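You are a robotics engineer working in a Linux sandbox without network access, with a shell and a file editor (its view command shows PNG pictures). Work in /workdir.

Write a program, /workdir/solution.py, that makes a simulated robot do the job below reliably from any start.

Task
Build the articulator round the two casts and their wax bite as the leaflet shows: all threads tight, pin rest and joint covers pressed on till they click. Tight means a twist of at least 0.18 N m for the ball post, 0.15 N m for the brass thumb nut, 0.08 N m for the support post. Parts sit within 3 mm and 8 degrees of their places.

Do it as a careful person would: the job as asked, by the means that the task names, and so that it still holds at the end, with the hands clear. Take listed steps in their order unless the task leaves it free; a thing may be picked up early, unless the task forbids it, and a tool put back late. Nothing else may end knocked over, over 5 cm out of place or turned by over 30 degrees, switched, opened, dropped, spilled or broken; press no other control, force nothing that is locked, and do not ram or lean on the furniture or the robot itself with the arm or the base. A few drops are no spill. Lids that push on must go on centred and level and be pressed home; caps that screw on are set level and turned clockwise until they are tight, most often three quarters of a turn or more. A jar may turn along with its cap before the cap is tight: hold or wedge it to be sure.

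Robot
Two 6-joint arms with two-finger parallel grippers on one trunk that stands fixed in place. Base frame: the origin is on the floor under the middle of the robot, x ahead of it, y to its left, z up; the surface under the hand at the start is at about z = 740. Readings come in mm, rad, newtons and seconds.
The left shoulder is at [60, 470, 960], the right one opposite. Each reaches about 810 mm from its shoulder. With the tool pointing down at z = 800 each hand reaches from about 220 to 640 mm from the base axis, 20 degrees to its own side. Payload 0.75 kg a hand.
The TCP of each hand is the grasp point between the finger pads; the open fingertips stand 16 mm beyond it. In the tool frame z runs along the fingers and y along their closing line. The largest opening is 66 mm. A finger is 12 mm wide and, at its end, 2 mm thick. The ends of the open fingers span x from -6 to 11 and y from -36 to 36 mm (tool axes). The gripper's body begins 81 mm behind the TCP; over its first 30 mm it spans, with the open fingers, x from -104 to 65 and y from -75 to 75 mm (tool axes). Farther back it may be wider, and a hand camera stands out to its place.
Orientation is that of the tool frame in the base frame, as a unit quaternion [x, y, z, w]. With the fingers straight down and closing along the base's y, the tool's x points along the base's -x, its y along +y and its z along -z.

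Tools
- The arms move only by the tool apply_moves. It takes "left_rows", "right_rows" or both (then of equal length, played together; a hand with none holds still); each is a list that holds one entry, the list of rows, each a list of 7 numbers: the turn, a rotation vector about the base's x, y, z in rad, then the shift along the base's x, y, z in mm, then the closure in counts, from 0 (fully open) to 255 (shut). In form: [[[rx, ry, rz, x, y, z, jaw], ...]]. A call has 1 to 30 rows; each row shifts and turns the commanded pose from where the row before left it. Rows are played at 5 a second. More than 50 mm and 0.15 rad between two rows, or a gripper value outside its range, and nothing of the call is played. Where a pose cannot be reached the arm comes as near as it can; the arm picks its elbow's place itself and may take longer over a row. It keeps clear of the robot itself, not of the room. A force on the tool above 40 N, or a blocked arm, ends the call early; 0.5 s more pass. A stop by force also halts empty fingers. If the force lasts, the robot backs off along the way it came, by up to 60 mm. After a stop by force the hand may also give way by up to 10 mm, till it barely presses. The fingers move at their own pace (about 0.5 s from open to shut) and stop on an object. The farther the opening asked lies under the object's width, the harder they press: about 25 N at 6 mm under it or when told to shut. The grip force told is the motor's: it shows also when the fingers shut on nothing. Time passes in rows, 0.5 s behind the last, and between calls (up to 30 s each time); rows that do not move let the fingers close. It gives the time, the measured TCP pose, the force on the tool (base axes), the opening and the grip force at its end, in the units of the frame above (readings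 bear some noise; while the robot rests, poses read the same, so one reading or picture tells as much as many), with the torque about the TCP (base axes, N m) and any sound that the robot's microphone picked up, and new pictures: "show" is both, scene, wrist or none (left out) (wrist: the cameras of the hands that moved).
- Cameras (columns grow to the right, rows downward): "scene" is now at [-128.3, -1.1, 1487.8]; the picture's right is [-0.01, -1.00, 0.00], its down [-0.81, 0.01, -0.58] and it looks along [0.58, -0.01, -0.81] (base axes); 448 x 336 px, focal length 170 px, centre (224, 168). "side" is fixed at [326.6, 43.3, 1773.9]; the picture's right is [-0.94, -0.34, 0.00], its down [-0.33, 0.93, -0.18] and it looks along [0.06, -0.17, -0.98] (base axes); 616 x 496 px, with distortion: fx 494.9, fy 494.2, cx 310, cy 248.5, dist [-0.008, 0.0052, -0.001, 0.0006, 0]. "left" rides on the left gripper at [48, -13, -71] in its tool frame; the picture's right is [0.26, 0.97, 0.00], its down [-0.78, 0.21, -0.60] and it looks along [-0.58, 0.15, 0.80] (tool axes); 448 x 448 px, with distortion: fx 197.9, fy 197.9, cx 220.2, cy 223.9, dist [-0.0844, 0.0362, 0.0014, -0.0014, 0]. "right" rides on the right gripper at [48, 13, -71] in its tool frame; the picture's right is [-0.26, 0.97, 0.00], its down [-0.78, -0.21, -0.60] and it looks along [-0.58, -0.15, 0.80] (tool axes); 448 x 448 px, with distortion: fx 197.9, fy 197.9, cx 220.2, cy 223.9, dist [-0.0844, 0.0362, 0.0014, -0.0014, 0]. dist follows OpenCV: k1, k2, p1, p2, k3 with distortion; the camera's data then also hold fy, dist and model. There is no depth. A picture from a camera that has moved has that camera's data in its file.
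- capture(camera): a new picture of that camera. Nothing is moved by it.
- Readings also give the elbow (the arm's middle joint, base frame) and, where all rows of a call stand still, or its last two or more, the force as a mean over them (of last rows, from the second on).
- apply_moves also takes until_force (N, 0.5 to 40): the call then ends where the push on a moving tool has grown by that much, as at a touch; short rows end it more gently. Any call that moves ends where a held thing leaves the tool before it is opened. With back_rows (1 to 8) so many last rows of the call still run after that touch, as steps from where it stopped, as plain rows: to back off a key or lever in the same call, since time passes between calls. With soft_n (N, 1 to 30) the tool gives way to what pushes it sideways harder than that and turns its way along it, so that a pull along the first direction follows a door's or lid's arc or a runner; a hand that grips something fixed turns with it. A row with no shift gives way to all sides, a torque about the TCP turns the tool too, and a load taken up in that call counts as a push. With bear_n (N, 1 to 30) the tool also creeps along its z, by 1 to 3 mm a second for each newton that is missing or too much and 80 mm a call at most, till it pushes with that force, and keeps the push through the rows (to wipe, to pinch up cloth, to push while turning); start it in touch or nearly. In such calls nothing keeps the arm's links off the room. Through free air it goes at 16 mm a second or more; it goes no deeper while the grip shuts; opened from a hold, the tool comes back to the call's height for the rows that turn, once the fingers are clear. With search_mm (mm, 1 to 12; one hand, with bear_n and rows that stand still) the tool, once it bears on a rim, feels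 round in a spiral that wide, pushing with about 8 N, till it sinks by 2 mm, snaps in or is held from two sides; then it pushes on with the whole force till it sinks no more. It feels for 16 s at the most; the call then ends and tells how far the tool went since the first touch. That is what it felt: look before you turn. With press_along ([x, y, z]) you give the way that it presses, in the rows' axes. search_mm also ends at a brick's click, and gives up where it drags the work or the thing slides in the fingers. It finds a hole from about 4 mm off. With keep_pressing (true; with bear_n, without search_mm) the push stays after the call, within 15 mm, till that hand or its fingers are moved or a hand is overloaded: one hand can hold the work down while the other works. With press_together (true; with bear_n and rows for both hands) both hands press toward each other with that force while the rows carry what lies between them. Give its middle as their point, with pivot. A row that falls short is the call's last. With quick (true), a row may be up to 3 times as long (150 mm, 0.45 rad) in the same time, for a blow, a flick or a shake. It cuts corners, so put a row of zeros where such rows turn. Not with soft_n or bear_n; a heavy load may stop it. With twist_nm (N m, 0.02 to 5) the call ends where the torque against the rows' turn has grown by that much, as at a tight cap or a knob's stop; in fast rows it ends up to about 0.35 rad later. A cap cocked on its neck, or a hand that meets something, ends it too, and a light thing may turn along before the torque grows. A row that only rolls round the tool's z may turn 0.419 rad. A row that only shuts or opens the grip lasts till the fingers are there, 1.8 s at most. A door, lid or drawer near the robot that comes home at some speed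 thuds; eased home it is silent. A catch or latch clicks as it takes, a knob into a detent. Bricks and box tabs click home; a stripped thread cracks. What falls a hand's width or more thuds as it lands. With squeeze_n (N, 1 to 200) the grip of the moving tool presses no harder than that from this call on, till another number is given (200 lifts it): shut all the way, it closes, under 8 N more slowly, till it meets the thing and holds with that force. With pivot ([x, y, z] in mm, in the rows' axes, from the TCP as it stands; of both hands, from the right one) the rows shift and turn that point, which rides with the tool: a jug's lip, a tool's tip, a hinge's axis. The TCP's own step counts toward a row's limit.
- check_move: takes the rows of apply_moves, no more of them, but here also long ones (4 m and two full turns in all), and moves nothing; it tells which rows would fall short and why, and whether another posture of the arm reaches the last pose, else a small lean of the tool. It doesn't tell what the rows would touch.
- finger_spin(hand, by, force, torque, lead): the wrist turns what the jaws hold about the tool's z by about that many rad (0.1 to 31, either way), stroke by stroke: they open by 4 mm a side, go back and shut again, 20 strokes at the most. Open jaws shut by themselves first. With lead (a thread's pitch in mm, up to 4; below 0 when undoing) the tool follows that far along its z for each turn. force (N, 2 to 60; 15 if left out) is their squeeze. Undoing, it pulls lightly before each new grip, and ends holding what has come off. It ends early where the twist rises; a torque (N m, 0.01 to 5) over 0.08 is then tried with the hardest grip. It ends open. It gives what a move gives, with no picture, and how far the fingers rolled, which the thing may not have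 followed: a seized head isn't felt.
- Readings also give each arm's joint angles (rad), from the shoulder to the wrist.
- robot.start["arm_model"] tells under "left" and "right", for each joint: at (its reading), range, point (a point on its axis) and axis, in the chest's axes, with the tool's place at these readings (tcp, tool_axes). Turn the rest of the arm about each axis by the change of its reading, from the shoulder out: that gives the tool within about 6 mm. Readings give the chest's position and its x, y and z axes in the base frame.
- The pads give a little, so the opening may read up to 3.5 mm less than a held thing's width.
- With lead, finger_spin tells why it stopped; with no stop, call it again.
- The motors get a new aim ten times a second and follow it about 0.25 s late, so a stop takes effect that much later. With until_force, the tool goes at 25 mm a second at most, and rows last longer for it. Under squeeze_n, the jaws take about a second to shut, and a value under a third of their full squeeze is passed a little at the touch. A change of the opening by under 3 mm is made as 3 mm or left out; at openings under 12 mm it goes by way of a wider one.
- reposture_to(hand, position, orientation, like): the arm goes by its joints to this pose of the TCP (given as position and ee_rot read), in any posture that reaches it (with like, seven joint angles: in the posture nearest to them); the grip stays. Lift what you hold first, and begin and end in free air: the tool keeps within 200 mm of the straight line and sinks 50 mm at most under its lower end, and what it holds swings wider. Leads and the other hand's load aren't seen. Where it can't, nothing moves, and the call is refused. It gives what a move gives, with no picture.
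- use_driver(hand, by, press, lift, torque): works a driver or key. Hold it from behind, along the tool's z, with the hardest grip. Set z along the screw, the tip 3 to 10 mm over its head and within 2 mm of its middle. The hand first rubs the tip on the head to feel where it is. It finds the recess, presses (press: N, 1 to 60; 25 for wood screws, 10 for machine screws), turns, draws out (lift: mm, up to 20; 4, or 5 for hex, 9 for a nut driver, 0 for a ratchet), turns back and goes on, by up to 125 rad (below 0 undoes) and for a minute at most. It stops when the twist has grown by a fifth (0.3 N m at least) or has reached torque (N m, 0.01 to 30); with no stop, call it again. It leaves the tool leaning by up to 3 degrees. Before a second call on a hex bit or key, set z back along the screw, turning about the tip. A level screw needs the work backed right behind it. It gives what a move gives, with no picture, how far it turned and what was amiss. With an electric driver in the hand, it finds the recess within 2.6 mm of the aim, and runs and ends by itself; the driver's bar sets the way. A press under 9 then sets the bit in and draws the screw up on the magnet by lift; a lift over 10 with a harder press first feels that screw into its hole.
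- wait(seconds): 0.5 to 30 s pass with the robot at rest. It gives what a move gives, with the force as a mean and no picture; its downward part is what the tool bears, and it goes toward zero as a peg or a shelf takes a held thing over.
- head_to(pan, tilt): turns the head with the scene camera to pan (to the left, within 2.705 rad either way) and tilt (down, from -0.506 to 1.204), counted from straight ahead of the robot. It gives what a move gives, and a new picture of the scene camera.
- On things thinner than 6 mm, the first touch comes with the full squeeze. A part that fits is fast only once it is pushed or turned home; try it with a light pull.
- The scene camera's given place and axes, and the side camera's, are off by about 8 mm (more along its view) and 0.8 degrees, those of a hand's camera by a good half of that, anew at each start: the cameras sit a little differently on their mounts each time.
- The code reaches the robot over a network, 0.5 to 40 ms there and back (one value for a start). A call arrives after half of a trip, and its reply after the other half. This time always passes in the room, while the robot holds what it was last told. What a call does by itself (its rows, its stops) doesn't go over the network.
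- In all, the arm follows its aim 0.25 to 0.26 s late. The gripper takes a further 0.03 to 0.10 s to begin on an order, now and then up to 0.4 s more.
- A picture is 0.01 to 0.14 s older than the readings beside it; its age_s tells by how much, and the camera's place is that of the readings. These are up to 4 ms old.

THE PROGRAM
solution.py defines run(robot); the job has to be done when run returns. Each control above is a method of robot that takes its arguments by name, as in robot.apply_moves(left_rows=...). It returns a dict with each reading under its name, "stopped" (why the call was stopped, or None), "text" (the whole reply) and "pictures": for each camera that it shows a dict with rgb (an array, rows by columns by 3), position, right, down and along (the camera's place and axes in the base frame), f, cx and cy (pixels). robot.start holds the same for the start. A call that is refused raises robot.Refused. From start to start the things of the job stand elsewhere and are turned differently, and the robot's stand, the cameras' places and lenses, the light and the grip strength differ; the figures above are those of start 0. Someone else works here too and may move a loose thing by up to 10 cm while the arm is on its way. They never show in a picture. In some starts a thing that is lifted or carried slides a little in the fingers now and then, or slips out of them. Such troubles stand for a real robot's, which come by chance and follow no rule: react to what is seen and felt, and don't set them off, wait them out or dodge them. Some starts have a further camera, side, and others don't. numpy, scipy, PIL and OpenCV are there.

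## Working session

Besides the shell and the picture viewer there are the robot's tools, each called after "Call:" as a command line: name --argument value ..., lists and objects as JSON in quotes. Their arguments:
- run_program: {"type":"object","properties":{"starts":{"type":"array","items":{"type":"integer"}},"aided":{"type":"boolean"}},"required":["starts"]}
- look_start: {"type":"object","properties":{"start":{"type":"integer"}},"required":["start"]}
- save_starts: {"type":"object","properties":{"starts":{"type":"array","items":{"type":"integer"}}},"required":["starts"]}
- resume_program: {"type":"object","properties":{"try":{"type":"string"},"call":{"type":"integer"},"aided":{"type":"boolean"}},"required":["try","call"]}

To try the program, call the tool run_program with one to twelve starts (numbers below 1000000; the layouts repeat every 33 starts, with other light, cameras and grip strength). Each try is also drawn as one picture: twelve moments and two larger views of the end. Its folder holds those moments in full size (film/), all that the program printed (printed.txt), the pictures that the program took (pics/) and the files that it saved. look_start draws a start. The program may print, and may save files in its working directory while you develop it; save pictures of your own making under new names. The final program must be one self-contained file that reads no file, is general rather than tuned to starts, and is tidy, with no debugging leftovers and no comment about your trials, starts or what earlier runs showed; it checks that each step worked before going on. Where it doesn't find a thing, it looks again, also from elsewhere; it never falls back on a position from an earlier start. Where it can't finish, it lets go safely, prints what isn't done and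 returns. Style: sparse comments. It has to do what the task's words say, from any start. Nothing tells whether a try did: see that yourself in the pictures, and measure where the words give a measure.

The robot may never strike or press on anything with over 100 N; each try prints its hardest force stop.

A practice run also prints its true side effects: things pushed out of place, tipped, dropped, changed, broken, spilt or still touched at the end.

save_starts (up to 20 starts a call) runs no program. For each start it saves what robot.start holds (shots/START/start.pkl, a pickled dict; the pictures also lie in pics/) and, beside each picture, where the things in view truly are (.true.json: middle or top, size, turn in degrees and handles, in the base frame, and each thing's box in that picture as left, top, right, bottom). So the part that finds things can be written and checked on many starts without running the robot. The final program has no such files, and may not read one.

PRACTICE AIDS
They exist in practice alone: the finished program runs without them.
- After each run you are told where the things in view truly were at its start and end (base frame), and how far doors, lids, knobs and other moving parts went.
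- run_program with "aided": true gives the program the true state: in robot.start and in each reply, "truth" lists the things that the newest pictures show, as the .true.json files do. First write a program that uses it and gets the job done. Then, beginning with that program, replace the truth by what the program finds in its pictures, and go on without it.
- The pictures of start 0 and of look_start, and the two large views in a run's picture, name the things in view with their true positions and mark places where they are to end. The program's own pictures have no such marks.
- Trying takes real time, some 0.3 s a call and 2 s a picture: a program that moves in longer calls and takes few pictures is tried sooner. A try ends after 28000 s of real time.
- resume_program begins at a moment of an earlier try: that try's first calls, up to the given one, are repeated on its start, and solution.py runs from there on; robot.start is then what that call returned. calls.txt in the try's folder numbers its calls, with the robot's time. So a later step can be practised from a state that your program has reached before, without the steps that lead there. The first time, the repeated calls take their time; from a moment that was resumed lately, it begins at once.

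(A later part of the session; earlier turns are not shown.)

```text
truly, at the end (base frame, mm): articulator base middle [508.0, -169.0, 794.0], turned -113.0 degrees; pillar middle [528.0, 185.0, 781.0], turned -90.0 degrees; pillar middle [476.0, 185.0, 781.0], turned -90.0 degrees; cross bar middle [421.0, 52.0, 746.0], turned -110.0 degrees; green mounting plate middle [417.0, -446.0, 747.0], turned -62.0 degrees; plaster block middle [570.0, -327.0, 751.0], turned -72.0 degrees; lower cast middle [498.0, -434.0, 752.0], turned -92.0 degrees; wax bite middle [340.0, -318.0, 745.0], turned -101.0 degrees; upper cast middle [467.0, -331.0, 754.0], turned -92.0 degrees; plaster block middle [498.0, -516.0, 751.0], turned -93.0 degrees; red mounting plate middle [605.0, -445.0, 756.0], turned -101.0 degrees; upper arm middle [586.0, 49.0, 751.0], turned -86.0 degrees; guide pin middle [579.0, 186.0, 812.0], turned -90.0 degrees; ball post middle [344.0, -42.0, 758.0], turned -91.0 degrees; ball post middle [336.0, -109.0, 758.0], turned -57.0 degrees; pin rest middle [328.0, -247.0, 748.0], turned -90.0 degrees
sync 0.8 [-1.00000000e-01  2.00000000e-01 -3.90000000e+00  8.00320235e-03
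  3.99160217e-03  3.99960138e-06]
sync 1.5 [-1.00000000e-01 -3.00000000e-01 -2.00000000e-01 -1.99994667e-03
  1.99994667e-03  3.99989334e-06]
 [ 1.6 -0.2  0.4] 0.2 | [-0.2 -1.3 -0.9] 0.2 | [ 0.9 -0.7  1. ] 0.2 | [0.7 0.2 0.9] 0.3 | [ 0.8 -0.8  0.2] | [ 0.8 -0.8  0.2] | down [-0.7  0.1  1.2]
 [-0.   1.3 -0.3] 0.4 | [-0.4  1.1 -0.6] 0.3 | [-0.6 -0.4 -1.3] 0.3 | [-1.1 -0.8 -1. ] 0.3 | [-0.4 -0.2 -0.5] | [ 0.4  0.4 -0. ] | down [-1.1 -0.7  0.6]
 [0.5 0.4 0.4] 0.3 | [ 0.4  0.3 -1.3] 0.3 | [0.  0.1 0.1] 0.2 | [0.4 0.4 0.7] 0.2 | [-0.4  0.3 -0.9] | [-0.9 -0.3 -0.9] | down [ 0.3 -0.   2.9]
 [-0.6  0.4 -2. ] 0.4 | [-0.3  1.   0.9] 0.2 | [0.6 1.4 2.4] 0.4 | [ 0.7 -0.6  0.4] 0.4 | [ 1.7 -0.5 -0.5] | [ 1.1 -0.3 -1. ] | down [-0.5 -1.2  0.7]
 [-0.2 -0.3 -0.5] 0.3 | [-0.4  0.4 -0.5] 0.3 | [-0.3  0.5 -0.5] 0.2 | [ 0.1 -0.2 -0.7] 0.1 | [ 1.  -0.9  0.8] | [1.  0.3 0.9] | down [-0.3 -0.8 -0.6]
 [-0.3  1.4 -0.2] 0.3 | [-1.2  0.4 -2.5] 0.3 | [0.4 1.7 3.6] 0.3 | [-0.2  0.6  0.2] 0.3 | [-1.  -0.5 -0.3] | [-0.3 -0.1  0.3] | down [ 0.5 -1.3 -2.9]
[[-2.1  6.1 -3.  -0.6 -4.7  1.7]
 [ 3.8 46.  16.6  0.6  3.6  1.7]]

start 30: the program ran to its end; ended at 78 s after 58 calls; force stops 0; side effects: none; picture: runs/007_start30/film.png
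truly, at the start (base frame, mm): articulator base middle [474.0, -128.0, 794.0], turned -93.0 degrees; pillar middle [528.0, 185.0, 781.0], turned -90.0 degrees; pillar middle [476.0, 185.0, 781.0], turned -90.0 degrees; cross bar middle [356.0, 40.0, 746.0], turned -83.0 degrees; green mounting plate middle [358.0, -435.0, 747.0], turned -104.0 degrees; plaster block middle [566.0, -303.0, 751.0], turned -80.0 degrees; lower cast middle [473.0, -424.0, 752.0], turned -106.0 degrees; wax bite middle [407.0, -326.0, 745.0], turned -90.0 degrees; upper cast middle [482.0, -280.0, 754.0], turned -103.0 degrees; plaster block middle [456.0, -551.0, 751.0], turned -83.0 degrees; red mounting plate middle [573.0, -427.0, 756.0], turned -87.0 degrees; upper arm middle [500.0, 47.0, 751.0], turned -94.0 degrees; guide pin middle [579.0, 186.0, 812.0], turned -90.0 degrees; ball post middle [325.0, -93.0, 758.0], turned -82.0 degrees; ball post middle [316.0, -171.0, 758.0], turned -98.0 degrees; pin rest middle [331.0, -248.0, 748.0], turned -92.0 degrees
truly, at the end (base frame, mm): articulator base middle [474.0, -128.0, 794.0], turned -93.0 degrees; pillar middle [528.0, 185.0, 781.0], turned -90.0 degrees; pillar middle [476.0, 185.0, 781.0], turned -90.0 degrees; cross bar middle [356.0, 40.0, 746.0], turned -83.0 degrees; green mounting plate middle [358.0, -435.0, 747.0], turned -104.0 degrees; plaster block middle [566.0, -303.0, 751.0], turned -80.0 degrees; lower cast middle [473.0, -424.0, 752.0], turned -106.0 degrees; wax bite middle [407.0, -326.0, 745.0], turned -90.0 degrees; upper cast middle [482.0, -280.0, 754.0], turned -103.0 degrees; plaster block middle [456.0, -551.0, 751.0], turned -83.0 degrees; red mounting plate middle [573.0, -427.0, 756.0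], turned -87.0 degrees; upper arm middle [500.0, 47.0, 751.0], turned -94.0 degrees; guide pin middle [579.0, 186.0, 812.0], turned -90.0 degrees; ball post middle [325.0, -93.0, 758.0], turned -82.0 degrees; ball post middle [316.0, -171.0, 758.0], turned -98.0 degrees; pin rest middle [331.0, -248.0, 748.0], turned -92.0 degrees
sync 1.3 [-1.00000000e-01  5.00000000e-01 -3.40000000e+00  6.00334964e-03
  3.99356737e-03  1.39984835e-05]
sync 2.0 [0.1 0.2 0.  0.  0.  0. ]
 [1.5 0.9 1.3] 0.4 | [1.1 0.1 0.4] 0.3 | [ 0.4  0.5 -0.4] 0.3 | [-0.8 -1.  -1.9] 0.4 | [ 0.2 -0.3  1.4] | [1.5 0.2 1.5] | down [ 0.2 -0.2  1.6]
 [-1.   0.1 -0.6] 0.2 | [-0.7  0.2 -1.8] 0.2 | [ 0.1  0.7 -0.2] 0.3 | [0.6 0.8 0.5] 0.2 | [1.1 0.  0.9] | [ 1.1 -0.1  2. ] | down [ 0.9 -0.4  1.1]
 [ 0.3 -0.2  1. ] 0.1 | [ 0.7  0.1 -0.2] 0.1 | [-1.1 -0.4 -0.3] 0.3 | [ 1.3 -0.7  0.5] 0.3 | [ 0.1 -0.3  0.3] | [ 0.2 -0.3  0.4] | down [ 0.3 -0.4  0.3]
 [ 0.4 -0.1 -0.3] 0.2 | [-0.9 -0.4 -2.5] 0.2 | [-1.3  0.4 -1.6] 0.3 | [-0.8  0.8 -1.1] 0.3 | [0.6 1.2 0.9] | [0.7 0.9 0.7] | down [0.9 0.4 1. ]
 [-0.6 -0.8  1.3] 0.1 | [-0.7 -1.1 -0.7] 0.3 | [ 1.3 -0.   0.6] 0.1 | [ 0.5  0.4 -2. ] 0.1 | [-0.7 -0.6 -1.2] | [-0.1  0.1  0.3] | down [0.7 0.8 1.8]
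 [-0.  -0.3  1.1] 0.1 | [-0.  -0.3  1. ] 0.1 | [ 0.6  0.5 -1.3] 0.1 | [ 0.3 -0.2 -1.8] 0.1 | [ 0.6 -1.   1.4] | [-0.2 -0.3  0.2] | down [-0.   0.8  1.1]
[[-4.1 10.1 -7.2  0.  -1.5 -4.2]
 [-0.9 51.  11.1  1.1  6.4  2.8]]
```

```bash
cd /workdir && ls -la && ls runs | head -50 && wc -l src/*.py *.py
```

```text
total 240
drwxr-xr-x  8 agent agent  4096 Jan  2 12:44 .
drwxr-xr-x 22 root  root   4096 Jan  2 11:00 ..
-rw-r--r--  1 agent agent  4506 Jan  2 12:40 ba.py
-rw-r--r--  1 agent agent 36249 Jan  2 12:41 ba5b.pkl
-rw-r--r--  1 agent agent  1320 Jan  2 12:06 base0.py
-rw-r--r--  1 agent agent  7642 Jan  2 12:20 cams5.pkl
-rw-r--r--  1 agent agent   679 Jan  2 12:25 ctl0.py
-rw-r--r--  1 agent agent   574 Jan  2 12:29 ctl1.py
-rw-r--r--  1 agent agent   802 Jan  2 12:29 ctl2.py
-rw-r--r--  1 agent agent   886 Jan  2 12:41 ctl3.py
-rw-r--r--  1 agent agent   737 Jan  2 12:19 dev.py
-rw-r--r--  1 agent agent 20546 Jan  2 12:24 err5.pkl
-rw-r--r--  1 agent agent   406 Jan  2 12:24 errfit.py
-rw-r--r--  1 agent agent  1329 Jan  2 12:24 errfit2.py
-rw-r--r--  1 agent agent  2011 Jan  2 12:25 ex2.py
-rw-r--r--  1 agent agent  2017 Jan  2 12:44 ex3.py
-rw-r--r--  1 agent agent   845 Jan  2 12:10 ex_common.py
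-rw-r--r--  1 agent agent  3868 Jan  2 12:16 finger.pkl
-rw-r--r--  1 agent agent  2349 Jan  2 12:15 fitfinger.py
-rw-r--r--  1 agent agent  4415 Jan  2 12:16 fitfinger2.py
-rw-r--r--  1 agent agent   598 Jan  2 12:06 geo.py
-rw-r--r--  1 agent agent  2139 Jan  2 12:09 kin.py
-rw-r--r--  1 agent agent   840 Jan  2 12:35 lay.py
-rw-r--r--  1 agent agent   567 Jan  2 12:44 logr.py
drwxr-xr-x  2 agent agent  4096 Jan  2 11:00 pics
-rw-r--r--  1 agent agent   734 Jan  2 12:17 rect.py
drwxr-xr-x 20 agent agent  4096 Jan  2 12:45 runs
-rw-r--r--  1 agent agent  4288 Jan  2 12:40 shapes_dev.py
drwxr-xr-x 35 agent agent  4096 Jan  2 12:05 shots
-rw-r--r--  1 agent agent 29030 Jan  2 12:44 solution.py
drwxr-xr-x  2 agent agent  4096 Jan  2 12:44 src
drwxr-xr-x  3 agent agent  4096 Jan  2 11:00 start0
-rw-r--r--  1 agent agent  2071 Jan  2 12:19 t1.py
drwxr-xr-x  2 agent agent  4096 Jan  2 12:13 v
-rw-r--r--  1 agent agent  1387 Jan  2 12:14 vu.py
002_start1
004_start1
005_start1
006_start1
006_start2
006_start3
007_start0
007_start11
007_start14
007_start16
007_start20
007_start23
007_start27
007_start30
007_start4
007_start5
007_start7
007_start9
  109 src/a_geometry.py
   72 src/b_solids.py
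   98 src/c_parts.py
  184 src/d_picture.py
  127 src/e_arm.py
   61 ba.py
   26 base0.py
   11 ctl0.py
   12 ctl1.py
   14 ctl2.py
   10 ctl3.py
   12 dev.py
    5 errfit.py
   22 errfit2.py
   45 ex2.py
   37 ex3.py
   16 ex_common.py
   30 fitfinger.py
   75 fitfinger2.py
   13 geo.py
   37 kin.py
   13 lay.py
   14 logr.py
   10 rect.py
   49 shapes_dev.py
  641 solution.py
   36 t1.py
   27 vu.py
 1806 total
```

```bash
cd /workdir && cat src/a_geometry.py src/b_solids.py
```

```text
"""Builds the dental articulator with two soft arms, guided by edge models fitted to the wrist pictures.

Lengths are in mm, angles in rad, poses are 4 x 4 matrices. A part's frame has its origin under
its middle, z up and y toward the articulator's back.
"""
import cv2
import numpy as np
from scipy.ndimage import map_coordinates
from scipy.spatial.transform import Rotation

DEG = np.pi / 180
X, Y, Z = np.eye(3)


def rot(vector):
    return cv2.Rodrigues(np.asarray(vector, float))[0]


def rotvec(R):
    return Rotation.from_matrix(R).as_rotvec()


def pose(R=None, p=None):
    T = np.eye(4)
    if R is not None:
        T[:3, :3] = R
    if p is not None:
        T[:3, 3] = p
    return T


def shift(x=0.0, y=0.0, z=0.0):
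    return pose(p=(x, y, z))


def turn(axis, angle):
    return pose(rot(axis * angle))


def inv(T):
    return pose(T[:3, :3].T, -T[:3, :3].T @ T[:3, 3])


def carry(T, points):
    return np.asarray(points, float) @ T[:3, :3].T + T[:3, 3]


def between(A, B):
    """Shift and turn, in the outer axes, that take pose A to pose B."""
    return np.r_[B[:3, 3] - A[:3, 3], rotvec(B[:3, :3] @ A[:3, :3].T)]


def moved(T, step):
    return pose(rot(step[3:]) @ T[:3, :3], T[:3, 3] + step[:3])


def yaw_of(T):
    return np.arctan2(T[1, 0] - T[0, 1], T[0, 0] + T[1, 1])


def tilt_of(T):
    return np.arccos(np.clip(abs(T[2, 2]), 0, 1))


def wrap(angle, period=2 * np.pi):
    return (angle + period / 2) % period - period / 2


def unit(v):
    return v / (np.linalg.norm(v, axis=-1, keepdims=True) + 1e-12)


def skew(v):
    return np.array([[0, -v[2], v[1]], [v[2], 0, -v[0]], [-v[1], v[0], 0]])


# ---------------------------------------------------------------- arm kinematics

SHOULDER = {'left': np.array([60., 470, 960]), 'right': np.array([60., -470, 960])}
UPPER_LINK, FOREARM, HAND = np.array([59.55, 0, 300]), 300.0, 199.8
JOINT_MIN = np.array([-3.0, -1.75, 0.33, -3.0, 0.15, -3.0])
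JOINT_MAX = np.array([3.0, 1.19, 3.0, 3.0, 2.15, 3.0])


def chain(side, q):
    """Tool pose at joint angles q, and its Jacobian."""
    R, p, points, axes = np.eye(3), SHOULDER[side], [], []
    links = (0 * X, UPPER_LINK, FOREARM * X, 0 * X, 0 * X, HAND * X)
    for axis, angle, link in zip((Z, Y, Y, X, Y, X), q - [0, 0, np.pi / 2, 0, 0, 0], links):
        points.append(p)
        axes.append(R @ axis)
        R = R @ rot(axis * angle)
        p = p + R @ link
    axes = np.array(axes)
    return pose(R @ rot(Y * np.pi / 2), p), np.vstack([np.cross(axes, p - np.array(points)).T, axes.T])


def joints_for(side, T):
    """Elbow-up joint angles for tool pose T, or None where the arm is too short."""
    w = T[:3, 3] - T[:3, 2] * HAND - SHOULDER[side]
    upper, crank = np.linalg.norm(UPPER_LINK), np.arctan2(UPPER_LINK[0], UPPER_LINK[2])
    cos = (w @ w - upper ** 2 - FOREARM ** 2) / (2 * upper * FOREARM)
    if abs(cos) > 1:
        return None
    bend, pan = np.arccos(cos), np.arctan2(w[1], w[0])
    lift = np.arctan2(np.hypot(*w[:2]), w[2]) - np.arctan2(FOREARM * np.sin(bend), upper + FOREARM * cos)
    M = (rot(Z * pan) @ rot(Y * (lift + bend - np.pi / 2))).T @ T[:3, :3] @ rot(-Y * np.pi / 2)
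    return np.array([pan, lift - crank, bend + crank, np.arctan2(M[1, 0], -M[2, 0]),
                     np.arccos(np.clip(M[0, 0], -1, 1)), np.arctan2(M[0, 1], M[0, 2])])


# ---------------------------------------------------------------- part models

class Solid:
    """Convex solid between two level outlines with matching, counter-clockwise corners."""

    def __init__(self, colour, low, z0, z1, high=None, edges='tsb'):
        low = np.asarray(low, float)
        high = low if high is None else np.asarray(high, float)
        n = len(low)
        a, b = np.c_[low, np.full(n, z0)], np.c_[high, np.full(n, z1)]
        a2, b2 = np.roll(a, -1, 0), np.roll(b, -1, 0)
        side = unit(np.cross(a2 - a + b2 - b, b - a + b2 - a2))
        before, up = np.roll(side, 1, 0), np.tile(Z, (n, 1))
        self.colour = colour
        self.corners = np.vstack([a, b])
        self.normals = np.vstack([side, Z, -Z])
        self.offsets = (self.corners @ self.normals.T).max(0)
        self.centre = (self.corners.min(0) + self.corners.max(0)) / 2
        self.radius = np.linalg.norm(self.corners - self.centre, axis=1).max()
        groups = {'t': (b, b2, side, up), 's': (a, b, side, before), 'b': (a, a2, side, -up)}
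        self.edges = np.concatenate([np.zeros((0, 4, 3))] + [np.stack(groups[k], 1) for k in edges])


class Shape:
    def __init__(self, *pieces):
        self.solids = [s for piece in pieces for s in (piece if isinstance(piece, list) else [piece])]
        self.edges = np.concatenate([s.edges for s in self.solids])
        self.corners = np.vstack([s.corners for s in self.solids])
        self.low, self.high = self.corners.min(0), self.corners.max(0)
        self.height = self.high[2]


def circle(r, x=0.0, y=0.0, n=None):
    n = n or (20 if r < 7 else 32 if r < 18 else 48)
    a = np.arange(n) * 2 * np.pi / n
    return np.c_[np.cos(a), np.sin(a)] * r * (1 + 3.3 / n ** 2) + (x, y)


def rectangle(w, d, x=0.0, y=0.0):
    return np.array([(1, -1), (1, 1), (-1, 1), (-1, -1)]) * (w / 2, d / 2) + (x, y)


def mirrored(half):
    half = np.asarray(half, float)
    return np.vstack([half, (half * (-1, 1))[half[:, 0] > 1e-6][::-1]])


def turned(colour, profile, x=0.0, y=0.0, edges='tsb'):
    """Solids of revolution for a profile of (radius, z) points."""
    n = len(circle(max(r for r, _ in profile)))
    return [Solid(colour, circle(r0, x, y, n), z0, z1, circle(r1, x, y, n), edges)
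            for (r0, z0), (r1, z1) in zip(profile, profile[1:]) if z1 > z0]


def hole(r, z, x=0.0, y=0.0):
    return Solid('hole', circle(r, x, y), z - 0.1, z + 0.05, edges='t')


def key(colour, z, w=24.2, d=10.4, rise=3.0, top=5.0, bevel=1.0):
    return [Solid(colour, rectangle(w, d), z, z + rise),
            Solid(colour, rectangle(w, d), z + rise, z + top, rectangle(w - 2 * bevel, d - 2 * bevel))]


def arch(colour, inner, outer, z0, z1, back=20.5, edges='tsb', a=22.9, b=38.6, end=1.56):
    """A band along the dental arch, between two offsets from its middle line."""
    t = np.linspace(-end, end, 19)
    middle = np.c_[a * np.sin(t), back + b * np.cos(end) - b * np.cos(t)]
    out = unit(np.c_[b * np.sin(t), -a * np.cos(t)])
    near, far = middle + inner * out, middle + outer * out
    return [Solid(colour, [near[i], far[i], far[i + 1], near[i + 1]], z0, z1, edges=edges) for i in range(18)]
```

```bash
cd /workdir && cat src/c_parts.py src/d_picture.py
```

```text
# Log colour relative to the bench top, and its spread.
PALETTE = {
    'table': ((0, 0, 0), (0.25, 0.03, 0.04)),
    'blue': ((-0.9, -0.85, 0.6), (0.35, 0.15, 0.1)),
    'sky': ((0, -0.27, 0.26), (0.25, 0.05, 0.05)),
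    'green': ((-0.65, -1.0, -0.45), (0.3, 0.15, 0.1)),
    'red': ((-0.75, 1.3, 0.15), (0.3, 0.2, 0.1)),
    'orange': ((-0.3, 0.6, -0.6), (0.3, 0.1, 0.15)),
    'pink': ((-0.35, 0.7, 0.38), (0.3, 0.15, 0.08)),
    'yellow': ((-0.25, 0.08, -0.55), (0.3, 0.04, 0.12)),
    'brass': ((-0.7, 0.28, -1.1), (0.45, 0.08, 0.25)),
    'white': ((0.2, -0.05, 0.13), (0.25, 0.02, 0.02)),
    'black': ((-1.3, -0.04, 0.12), (0.3, 0.06, 0.08)),
    'hole': ((-1.5, -0.1, 0.1), (0.45, 0.3, 0.4)),
    'gap': ((-0.8, -0.4, 0.3), (0.6, 0.5, 0.4)),
    'steel': ((-0.1, -0.04, 0.08), (0.45, 0.1, 0.12)),
    'mirror': ((-0.2, -0.1, 0.1), (0.7, 0.4, 0.3)),
    'grey': ((-0.4, -0.13, 0.2), (0.3, 0.03, 0.04)),
    'hand': ((-1.4, -0.04, 0.12), (0.4, 0.06, 0.08)),
}
COLOUR_INDEX = {name: i for i, name in enumerate(PALETTE)}
COLOURS, COLOUR_SPREADS = np.array(list(PALETTE.values())).transpose(1, 0, 2)


def finger(sign):
    """One finger with a small margin, in the tool frame of shut jaws."""
    def section(x0, x1, y0, y1):
        return rectangle(x1 - x0, y1 - y0, (x0 + x1) / 2, sign * (y0 + y1) / 2)

    return Shape(Solid('hand', section(-21, 20, 4.3, 25), -36, 16.7, section(-1.8, 9.3, -0.5, 3), ''),
                 Solid('hand', section(-26.5, 28, 5.5, 36), -48, -36, section(-21, 22, 4.3, 36), ''),
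                 Solid('hand', section(-28, 28, 5.5, 37), -81, -48, section(-26.5, 28, 5.5, 36), ''))


FINGERS = {sign: finger(sign) for sign in (-1, 1)}
PALM = Shape(Solid('hand', rectangle(62, 150, -4), -111, -81, edges=''),
             Solid('hand', rectangle(74, 46, -67), -130, -81, edges=''),
             Solid('hand', rectangle(60, 76), -230, -111, edges=''))

DECK, ROD_X, ROD_Y, NOSE_Y = 14.5, 55.3, 65.0, -62.7


def base_shape():
    a = np.linspace(0, 1.4, 6)
    nose = np.c_[8.3 + 14.2 * np.sin(a), -70.5 - 14.2 * np.cos(a)]
    rod = [(3.8, DECK), (3.8, 105), (3, 108)]
    return Shape(Solid('blue', rectangle(144, 30.8, 0, ROD_Y), 3.1, DECK),
                 Solid('blue', mirrored([*nose, (34, -12.8), (34, 55)]), 3.1, DECK),
                 Solid('blue', rectangle(20, 140), 0, 3.1, edges=''), key('mirror', DECK),
                 turned('mirror', [(4.9, DECK), (4.9, 22.5)], 0, NOSE_Y, 't'),
                 *[turned('steel', rod, x, ROD_Y, 'ts') for x in (-ROD_X, ROD_X)])


def arm_shape():
    rings = [turned('mirror', [(8.7, 9.5), (8.7, 15.2)], x, ROD_Y, 't') + [hole(6.1, 15.2, x, ROD_Y)]
             for x in (-ROD_X, ROD_X)]
    return Shape(Solid('blue', rectangle(140, 27, 0, 64.6), 0, 9.5),
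                 Solid('blue', rectangle(27.2, 133, 0, -10.3), 0, 9.5),
                 Solid('gap', rectangle(14, 14), 9.4, 9.55, edges='t'),
                 turned('blue', [(9.8, 9.5), (9.8, 21)], 0, NOSE_Y), hole(4.7, 21, 0, NOSE_Y),
                 turned('mirror', [(3.2, 9.5), (3.2, 19)], 0, ROD_Y, 'ts'), *rings)


def cast_outline():
    a = np.linspace(0, np.pi / 2, 15)
    return mirrored([*np.c_[29.05 * np.sin(a), 8.6 - 33.8 * np.cos(a)], (29, 19.9), (22, 26.8)])


def ball_shape():
    a = np.linspace(-0.9, 1.45, 7)
    return Shape(turned('brass', [(12.7, 0), (12.7, 12.7), (8.9, 12.7), (8.9, 22.7)]),
                 turned('mirror', list(zip(5.6 * np.cos(a), 29.8 + 5.6 * np.sin(a)))))


SHAPES = {
    'base': base_shape(),
    'rest': Shape(turned('orange', [(17, 0), (17, 16)])),
    'pillar': Shape(turned('steel', [(10, 0), (10, 70)]), hole(4.4, 70)),
    'bar': Shape(Solid('blue', rectangle(140, 23.8), 0, 12), hole(4.7, 12, -ROD_X), hole(4.7, 12, ROD_X)),
    'ball': ball_shape(),
    'green': Shape(turned('green', [(28, 0), (28, 10)]), key('green', 10)),
    'plaster': Shape(Solid('white', cast_outline(), 0, 17), key('white', 17)),
    'lower': Shape(Solid('yellow', cast_outline(), 0, 11.7), arch('yellow', -4, 4.5, 11.7, 23.5, 22, '')),
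    'wax': Shape(arch('pink', -9.4, -7.4, 0, 11), arch('pink', 4.8, 6.8, 0, 11), arch('pink', -8, 6, 4, 7, edges='')),
    'upper': Shape(Solid('sky', cast_outline(), 12.4, 24), key('sky', 24), arch('sky', -4, 4.5, 0, 12.4, 22, '')),
    'red': Shape(turned('red', [(28, 0), (28, 9.7)]), Solid('mirror', rectangle(12, 12), 9.7, 16),
                 Solid('mirror', rectangle(12, 12), 16, 18.5, rectangle(8, 8)),
                 turned('mirror', [(3.9, 18.5), (3.9, 32)])),
    'arm': arm_shape(),
    'support': Shape(turned('steel', [(8.9, 0), (8.9, 22), (4.6, 24), (4.6, 36)]),
                     turned('black', [(5.8, 36), (5.8, 40.3)])),
    'nut': Shape(turned('brass', [(14.7, 0), (14.7, 13.7)]), hole(4.2, 13.7)),
    'pin': Shape(turned('steel', [(1.5, 0), (3.75, 4), (3.75, 111.8)]), turned('red', [(8, 111.8), (8, 131)])),
    'cover': Shape(turned('black', [(12.8, 0), (12.8, 15.9)])),
    'holder': Shape(Solid('grey', rectangle(40, 144), 0, 6), Solid('grey', rectangle(40, 40, 0, 54), 6, 44)),
}


# ---------------------------------------------------------------- pictures and their edges

def log_colour(rgb):
    """Log brightness, red over green and blue over green."""
    L = np.log(np.maximum(rgb, 0) + 8.0)
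    return np.stack([np.log(np.maximum(rgb, 0).mean(-1) + 8.0), L[..., 0] - L[..., 1], L[..., 2] - L[..., 1]], -1)


class Picture:
    def __init__(self, data):
        self.rgb = np.asarray(data['rgb'], np.float32)
        self.focal = np.array([data['f'], data.get('fy', data['f'])], float)
        self.centre = np.array([data['cx'], data['cy']], float)
        self.dist = np.array(data.get('dist', np.zeros(5)), float)
        self.size = np.array(self.rgb.shape[1::-1])
        self.told = pose(np.array([data['right'], data['down'], data['along']]).T, data['position'])

    def project(self, points):
        depth = np.maximum(points[..., 2], 1e-3)
        x, y = np.clip(points[..., 0] / depth, -2.5, 2.5), np.clip(points[..., 1] / depth, -2.5, 2.5)
        k1, k2, p1, p2, k3 = self.dist
        r = x * x + y * y
        bent = np.stack([x * k + 2 * p1 * x * y + p2 * (r + 2 * x * x),
                         y * k + p1 * (r + 2 * y * y) + 2 * p2 * x * y], -1)
        return np.where(points[..., 2:] > 5, bent * self.focal + self.centre, -1e3)

    def rays(self, pixels):
        flat = ((np.asarray(pixels, float) - self.centre) / self.focal).reshape(-1, 1, 2)
        if not len(flat):
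            return np.zeros((0, 3))
        xy = cv2.undistortPointsIter(flat, np.eye(3), self.dist, None, None, (3, 15, 1e-8))[:, 0]
        return np.c_[xy, np.ones(len(xy))]

    def inside(self, pixels, margin=4):
        return ((pixels > margin) & (pixels < self.size - 1 - margin)).all(-1)

    def sample(self, pixels, image=None):
        image = self.rgb if image is None else image
        at = [pixels[..., 1], pixels[..., 0]]
        if image.ndim == 2:
            return map_coordinates(image, at, order=1, mode='nearest')
        return np.stack([map_coordinates(image[..., c], at, order=1, mode='nearest') for c in range(3)], -1)

    def profiles(self, pixels, normals, steps):
        """Colours along each normal, averaged a little along the edge."""
        line = pixels[:, None] + normals[:, None] * steps[None, :, None]
        along = normals[:, None, ::-1] * (1, -1)
        return sum(self.sample(line + k * along) for k in (-1, 0, 1)) / 3


def cast(scene, rays):
    """For rays from the camera through (shape, pose in the camera) pairs: depth, colour, normal, owner."""
    n = len(rays)
    depth, colour = np.full(n, np.inf), np.full(n, COLOUR_INDEX['table'])
    normal, owner = np.zeros((n, 3)), np.full(n, -1)
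    length = np.linalg.norm(rays, axis=1)
    for number, (shape, T) in enumerate(scene):
        eye, local = inv(T)[:3, 3], rays @ T[:3, :3]

        def passing(chosen, centre, radius):
            to = centre - eye
            ahead = np.maximum(local[chosen] @ to / length[chosen], 0)
            return chosen[to @ to - ahead ** 2 < radius ** 2]

        near = passing(np.arange(n), (shape.low + shape.high) / 2, np.linalg.norm(shape.high - shape.low) / 2)
        for solid in shape.solids if len(near) else ():
            i = passing(near, solid.centre, solid.radius)
            if not len(i):
                continue
            slope = local[i] @ solid.normals.T
            slope[slope == 0] = 1e-12
            t = (solid.offsets - solid.normals @ eye) / slope
            entries = np.where(slope < 0, t, -np.inf)
            enter, leave = entries.max(1), np.where(slope > 0, t, np.inf).min(1)
            hit = (enter < leave) & (enter > 0) & (enter < depth[i])
            i = i[hit]
            depth[i], colour[i], owner[i] = enter[hit], COLOUR_INDEX[solid.colour], number
            normal[i] = solid.normals[entries[hit].argmax(1)] @ T[:3, :3].T
    return depth, colour, normal, owner


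def edge_points(picture, shape, T, spacing=3.0):
    """Points along the outlines and creases of a shape: edge number and the share along that edge."""
    a, b, n1, n2 = shape.edges.transpose(1, 0, 2)
    eye = inv(T)[:3, 3] - a
    front1, front2 = (n1 * eye).sum(1) > 0, (n2 * eye).sum(1) > 0
    drawn = np.flatnonzero((front1 != front2) | (front1 & ((n1 * n2).sum(1) < 0.8)))
    ends = [carry(T, p[drawn]) for p in (a, b)]
    ends = [p[:, :2] / np.maximum(p[:, 2:], 15) * picture.focal for p in ends]
    lengths = np.minimum(np.linalg.norm(ends[1] - ends[0], axis=1), 500)
    total = np.cumsum(lengths)
    if not len(total):
        return drawn, total
    at = np.arange(spacing / 2, total[-1], spacing)
    k = np.searchsorted(total, at)
    return drawn[k], 1 - (total[k] - at) / lengths[k]


class Edges:
    """The visible edge points of the chosen members of a scene, with the colours on both sides."""

    def __init__(self, picture, scene, chosen):
        parts = []
        for number in chosen:
            shape, T = scene[number]
            edge, share = edge_points(picture, shape, T)
            a, b, n1, n2 = shape.edges[edge].transpose(1, 0, 2)
            local = a + (b - a) * share[:, None]
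            parts.append((np.full(len(edge), number), edge, share, local, carry(T, local),
                          unit(b - a) @ T[:3, :3].T, (n1 + n2) @ T[:3, :3].T))
        self.picture = picture
        self.owner, self.edge, self.share, self.local, self.point, self.tangent, outward = map(
            np.concatenate, zip(*parts))
        self.pixel = picture.project(self.point)
        along = unit(picture.project(self.point + 0.01 * self.tangent) - self.pixel)
        self.normal = along[:, ::-1] * (1, -1)
        outward = picture.project(self.point + 0.01 * outward) - self.pixel
        self.normal *= np.where((outward * self.normal).sum(1) < 0, -1, 1)[:, None]
        self.keep(picture.inside(self.pixel))
        self.keep(cast(scene, self.point / self.point[:, 2:])[0] > self.point[:, 2] - 0.4)
        probes = self.pixel[None] + np.array([-2.2, -0.4, 0.4, 2.2])[:, None, None] * self.normal
        depth, colour, normal, _ = (v.reshape(4, len(self.owner), *v.shape[1:])
                                    for v in cast(scene, picture.rays(probes)))
        self.inner, self.outer = colour[1], colour[2]
        clean = (colour[0] == colour[1]) & (colour[2] == colour[3]) & (colour != COLOUR_INDEX['hand']).all(0)
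        bend = (normal[:-1] * normal[1:]).sum(-1)
        step = np.abs(np.minimum(depth[1], 1e4) - np.minimum(depth[2], 1e4)) > 5
        crease = ((bend[1] < 0.8) | step) & (bend[0] > 0.8) & (bend[2] > 0.8)
        self.keep(clean & ((self.inner != self.outer) | crease))

    def keep(self, chosen):
        for name, value in vars(self).items():
            if isinstance(value, np.ndarray):
                setattr(self, name, value[chosen])

    def responses(self, reach):
        """How well a step at each half pixel along the normal matches the colours expected there."""
        steps = np.arange(-reach - 4, reach + 4.01, 0.5)
        profile = self.picture.profiles(self.pixel, self.normal, steps)
        L = log_colour(profile)
        change = (L[:, 3:-13] + L[:, 5:-11] - L[:, 11:-5] - L[:, 13:-3]) / 2
        expected = COLOURS[self.inner] - COLOURS[self.outer]
        weights = expected / (COLOUR_SPREADS[self.inner] ** 2 + COLOUR_SPREADS[self.outer] ** 2)
        contrast = (weights * expected).sum(1)
        self.known = contrast > 4
        match = (change * weights[:, None]).sum(-1) / np.maximum(contrast, 1e-6)[:, None]
        shade = np.abs(L[:, 6:-10, 0] - L[:, 10:-6, 0]) / 0.2
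        return profile, steps, np.where(self.known[:, None], match, shade)

    def measure(self, reach):
        """Finds each edge within its reach in pixels: sets `found` and `seen`, the plane through it."""
        reach = np.broadcast_to(reach, self.owner.shape)
        profile, steps, response = self.responses(int(np.ceil(reach.max(initial=1))) + 1)
        offsets = steps[8:-8]
        peak = np.zeros(response.shape, bool)
        peak[:, 1:-1] = (response[:, 1:-1] >= response[:, :-2]) & (response[:, 1:-1] > response[:, 2:])
        away = np.abs(offsets) / (reach[:, None] + 0.5)
        score = np.where(peak & (away <= 1) & (response > 0.3), np.minimum(response, 1) * (1 - 0.6 * away ** 2), 0)
        best, rows = score.argmax(1), np.arange(len(score))
        self.found = score[rows, best] > 0
        self.strength = np.minimum(response[rows, best], 1)
        self.offset = refine_steps(profile, steps, best + 8, self.known)
        self.seen = self.picture.rays(self.pixel + self.normal * self.offset[:, None])
        plane = np.cross(self.seen, self.tangent)
        plane /= np.linalg.norm(plane[:, :2], axis=1, keepdims=True) + 1e-9
        self.plane = plane * np.sign((plane[:, :2] * self.normal).sum(1))[:, None] * self.picture.focal[0]


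def refine_steps(profile, steps, index, by_hue):
    """Sub-pixel place of a colour step, blind to shading on either side where the hues differ."""
    rows = np.arange(len(profile))
    inner, outer = profile[rows, index - 4], profile[rows, index + 4]
    shading = 0.15 * by_hue[:, None, None]
    spread = 9 * np.eye(3) + shading ** 2 * (inner[:, :, None] * inner[:, None] + outer[:, :, None] * outer[:, None])
    weights = np.linalg.solve(spread, (outer - inner)[:, :, None])
    rise = np.maximum(np.diff((profile @ weights)[..., 0], axis=1), 0)
    middles, place = (steps[1:] + steps[:-1]) / 2, steps[index]
    for _ in range(4):
        w = rise * np.exp(-0.5 * ((middles - place[:, None]) / 1.3) ** 2) + 1e-12
        place = (w * middles).sum(1) / w.sum(1)
    return np.clip(place, steps[index] - 1.5, steps[index] + 1.5)
```

```bash
cd /workdir && cat src/e_arm.py dev.py vu.py logr.py ex3.py
```

```text
# ---------------------------------------------------------------- one arm

NOMINAL_MOUNT = {'left': pose(rot([-0.5438, -0.4187, 1.2641]), [48.3, -12.8, -70.2]),
                 'right': pose(rot([-0.4483, -0.5821, 1.7594]), [48.3, 12.8, -70.2])}
OPEN = 66.0


class Trouble(Exception):
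    """A step did not work out."""


def downward(yaw=0.0, lean=0.0):
    return rot(Z * yaw) @ rot(Y * (np.pi - lean))


def lever(point):
    """Turns a shift and a turn about a point into the same motion about the origin."""
    M = np.eye(6)
    M[:3, 3:] = skew(point)
    return M


def both_axes(R):
    return np.kron(np.eye(2), R)


def gravity_loads(q):
    fore = q[1] + q[2] - np.pi / 2
    hand = np.cos(fore) * np.cos(q[4]) - np.sin(fore) * np.sin(q[4]) * np.cos(q[3])
    return np.array([0, np.sin(q[1] + 0.2) + 0.6 * np.cos(fore), np.cos(fore) + 0.3 * hand, 0, hand, 0])


class Arm:
    """Tracks where the tool truly is, and leads each soft joint by its friction lag.

    `error` holds joint offsets, a shift of the stand, a shift of the tool, the joints' flex under
    gravity and a local remainder that fades as the arm moves on.
    """
    OFFSETS, STAND, TOOL, FLEX, LOCAL = slice(0, 6), slice(6, 9), slice(9, 12), slice(12, 15), slice(15, 21)
    SIZE = 21

    def __init__(self, side, reply):
        self.side, self.error, self.slot = side, np.zeros(self.SIZE), None
        self.mount = NOMINAL_MOUNT[side]
        self.command, self.jaw, self.held = None, 0, None
        self.lag = np.array([[-2, 8, -6, -2, -2, -2], [2, 38, 16, 2, 5, 2]]) / 1000
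        self.heading = np.zeros(6, int)
        self.read(reply)

    def read(self, reply):
        side = self.side
        self.reading = pose(Rotation.from_quat(reply[side + '_ee_rot']).as_matrix(), reply[side + '_position'])
        told = np.array(reply[side + '_joint angles'])[[0, 1, 3, 4, 5, 6]]
        self.q = told * ([-1, 1, 1, -1, 1, -1] if side == 'left' else 1)
        T, J = chain(side, self.q)
        weight = np.diag([1, 1, 1, 200, 200, 200]) ** 2
        self.q += np.linalg.solve(J.T @ weight @ J + 400 * np.eye(6), J.T @ weight @ between(T, self.reading))
        self.width, self.force = reply[side + '_gripper_width'], np.array(reply[side + '_ft_force'])

    def joint_error(self, q):
        flex = np.zeros(6)
        flex[[1, 2, 4]] = self.error[self.FLEX]
        return self.error[self.OFFSETS] + flex * (gravity_loads(q) - [0, 1.1, 0.9, 0, 0, 0])

    def pose_at(self, q):
        T = chain(self.side, q + self.joint_error(q))[0]
        return moved(pose(p=self.error[self.STAND]) @ T @ pose(p=self.error[self.TOOL]), self.error[self.LOCAL])

    def joints_at(self, T):
        """Joint readings at which the tool truly has pose T, or None."""
        T = pose(p=-self.error[self.STAND]) @ moved(T, -self.error[self.LOCAL]) @ pose(p=-self.error[self.TOOL])
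        q = joints_for(self.side, T)
        return None if q is None else q - self.joint_error(q - self.joint_error(q))

    @property
    def pose(self):
        return self.pose_at(self.q)

    def correct(self, step):
        self.error += step

    def twist(self, size):
        """How the tool moves with each entry of the belief."""
        T, J = chain(self.side, self.q + self.joint_error(self.q))
        flex = (J * (gravity_loads(self.q) - [0, 1.1, 0.9, 0, 0, 0]))[:, [1, 2, 4]]
        G = np.zeros((6, size))
        G[:, self.slot] = lever(self.pose[:3, 3]) @ np.c_[J, np.eye(6, 3), both_axes(T[:3, :3])[:, :3], flex, np.eye(6)]
        return G

    def prior(self):
        spread = np.diag(np.r_[0.02, 0.025, 0.025, 0.06, 0.06, 0.06, [6] * 3, [1.5] * 3, [0.012] * 3, LOCAL_SPREAD])
        spread[self.STAND, self.OFFSETS] = -chain(self.side, self.q)[1][:3] @ spread[self.OFFSETS, self.OFFSETS]
        return spread @ spread.T

    def lead(self, q, heading):
        """The joint aim that brings each joint to q when it arrives from the given side."""
        return q - self.lag[heading, np.arange(6)] * self.lag_scale(q)

    @staticmethod
    def lag_scale(q):
        return np.r_[1, 0.3 + 0.5 * max(gravity_loads(q)[1], 0.3), 1, 1, 1, 1]

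    def rows_for(self, path, jaw):
        """Rows that take the commanded pose through a path of joint readings."""
        rows, last = [], self.q
        for q in path:
            self.heading = np.where(np.abs(q - last) > 0.002, q < last, self.heading)
            aim, last = self.lead(q, self.heading), np.where(np.abs(q - last) > 0.002, q, last)
            rows += self.rows_to(chain(self.side, aim)[0], jaw)
        return rows

    def rows_to(self, T, jaw):
        step = between(self.command, T)
        n = int(max(np.linalg.norm(step[:3]) / 49, np.linalg.norm(step[3:]) / 0.147)) + 1
        self.command = T
        return [[*map(float, step[3:] / n), *map(float, step[:3] / n), jaw]] * n

    def learn_lag(self, goal):
        miss = np.clip((self.q - goal) / self.lag_scale(goal), -0.02, 0.02)
        self.lag[self.heading, np.arange(6)] += 0.6 * miss
        middle, half = self.lag.mean(0), np.maximum(np.diff(self.lag, axis=0)[0] / 2, 0)
        self.lag = np.array([middle - half, middle + half])


LOCAL_SPREAD = np.r_[0.7, 0.7, 0.7, np.full(3, 0.2 * DEG)]
import glob,pickle
from vu import load,shots,crop,sheet
for _f in sorted(glob.glob('/workdir/src/[a-d]_*.py')): exec(compile(open(_f).read(),_f,'exec'))
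np.set_printoptions(precision=2,suppress=True,linewidth=200)
def read_T(o,h): return pose(Rotation.from_quat(o[h+'_ee_rot']).as_matrix(),o[h+'_position'])
def overlay(pic,E,s=2,box=(0,0,448,448),g=.8):
    a=crop(pic.rgb.astype(np.uint8),*box,s,g,0)
    for i in range(len(E.owner)):
        p=(E.pixel[i]-box[:2]+.5)*s;ok=E.found[i] and abs(E.offset[i])<1
        col=((0,255,0) if E.known[i] else (255,255,0)) if ok else ((0,0,255) if E.found[i] else (255,0,255))
        cv2.circle(a,tuple((p*16).astype(int)),16 if s>=2 else 8,col,-1,cv2.LINE_AA,4)
    return a[::-1,::-1].copy()
import numpy as np, cv2, pickle
def load(run):
    import glob
    return pickle.load(open(glob.glob(f'/workdir/runs/{run:03d}_*/log.pkl')[0],'rb'))
def shots(log):
    out=[];last=log[0][2]
    for n,kw,o in log[1:]:
        if 'left_position' in o:last=o
        if n=='capture':
            h=kw['camera'];out.append(dict(h=h,pic=o['pictures'][h],read=last,tag=o.get('tag'),truth=o.get('truth')))
    return out
def crop(rgb,x0,y0,x1,y1,s,gamma=1,grid=20):
    a=rgb[y0:y1,x0:x1,::-1].astype(np.float32)/255
    a=cv2.resize(a,None,fx=s,fy=s,interpolation=cv2.INTER_CUBIC).clip(0,1)**gamma
    a=(a*255).astype(np.uint8).copy()
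    if grid:
        for x in range(-(-x0//grid)*grid,x1,grid):
            X=int((x-x0+.5)*s);cv2.line(a,(X,0),(X,8),(0,255,255));cv2.putText(a,str(x),(X-10,20),0,.35,(0,255,255))
            for y in range(-(-y0//grid)*grid,y1,grid): cv2.circle(a,(X,int((y-y0+.5)*s)),1,(0,255,255),-1)
        for y in range(-(-y0//grid)*grid,y1,grid):
            Y=int((y-y0+.5)*s);cv2.line(a,(0,Y),(8,Y),(0,255,255));cv2.putText(a,str(y),(10,Y+4),0,.35,(0,255,255))
    return a
def sheet(ims,f,w=3):
    H=max(i.shape[0] for i in ims);W=max(i.shape[1] for i in ims)
    ims=[np.pad(i,((0,H-i.shape[0]),(0,W-i.shape[1]),(0,0))) for i in ims]
    while len(ims)%w:ims.append(ims[0]*0)
    cv2.imwrite(f,np.vstack([np.hstack(ims[i:i+w]) for i in range(0,len(ims),w)]))
import pickle, time as _time
class Logged:
    def __init__(s,robot):
        s._r=robot;s.start=robot.start;s.Refused=robot.Refused;s.log=[('start',{},s.slim(robot.start))];s.tag=''
    @staticmethod
    def slim(o):
        o=dict(o);o['pictures']={k:{**p,'rgb':None} for k,p in o.get('pictures',{}).items()};return o
    def __getattr__(s,name):
        f=getattr(s._r,name)
        def call(**kw):
            o=f(**kw);o['tag']=s.tag;s.log.append((name,kw,s.slim(o)));return o
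        return call
    def dump(s):
        pickle.dump(s.log,open('log.pkl','wb'))
def run(robot):
    robot=Logged(robot)
    try: main(robot)
    finally: robot.dump()
def main(robot):
    A={h:Arm(h,robot.start) for h in SHOULDER}
    def play(a,rows,**kw):
        while rows:
            o=robot.apply_moves(**{a.side+'_rows':[rows[:30]]},**(kw if len(rows)<=30 else {}));rows=rows[30:]
            if o['stopped']:print('STOP',o['stopped'])
        a.read(o);return o
    def sync(a):
        T=a.reading
        o=robot.reposture_to(hand=a.side,position=list(map(float,T[:3,3])),orientation=list(map(float,Rotation.from_matrix(T[:3,:3]).as_quat())));a.command=T;a.read(o);print('sync',o['time'],between(T,a.reading))
    def go(a,T,step=40,still=1,learn=True,**kw):
        q=a.joints_at(T);d=between(a.pose,T);n=int(max(np.linalg.norm(d[:3])/step,np.linalg.norm(d[3:])/.13))+1
        rows=a.rows_for([a.q+(q-a.q)*k/n for k in range(1,n+1)],0)
        o=play(a,rows+[[0,0,0,0,0,0,0]]*still,**kw)
        if learn:a.learn_lag(q)
        return between(T,a.pose)
    for a in A.values():sync(a)
    L,R=A['left'],A['right']
    robot.tag='survey'
    for a,p,yaw,lean in [(L,(390,110,950),0,0),(L,(500,150,950),0,15),(L,(350,350,990),0,0),(R,(360,-480,950),0,0),(R,(520,-450,950),0,0),(R,(570,-400,950),0,25),(R,(490,-190,950),0,20),(R,(400,-150,950),0,0)]:
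        go(a,pose(downward(yaw*DEG,lean*DEG),p),still=3,show='wrist' if p[2]==950 else None) if p[2]==950 else go(a,pose(downward(),p))
    robot.tag='ctl';rng=np.random.default_rng(1);np.set_printoptions(precision=1,suppress=True,linewidth=200)
    for k in range(6):
        T=pose(downward(rng.uniform(-1,1)),[rng.uniform(380,450),rng.uniform(-300,-130),rng.uniform(880,920)])
        go(R,shift(z=30)@T);s=''
        for i in range(4):
            e=go(R,T,step=10);s+=f' {e[:3]} {np.linalg.norm(e[3:])/DEG:.1f} |'
        T=shift(*rng.normal(size=2)*1.5)@T
        for i in range(2):
            e=go(R,T,step=10);s+=f' {e[:3]} |'
        T=shift(z=-8)@T;e=go(R,T,step=2);s+=f' down {e[:3]}'
        print(s)
    print(R.lag*1000)
```

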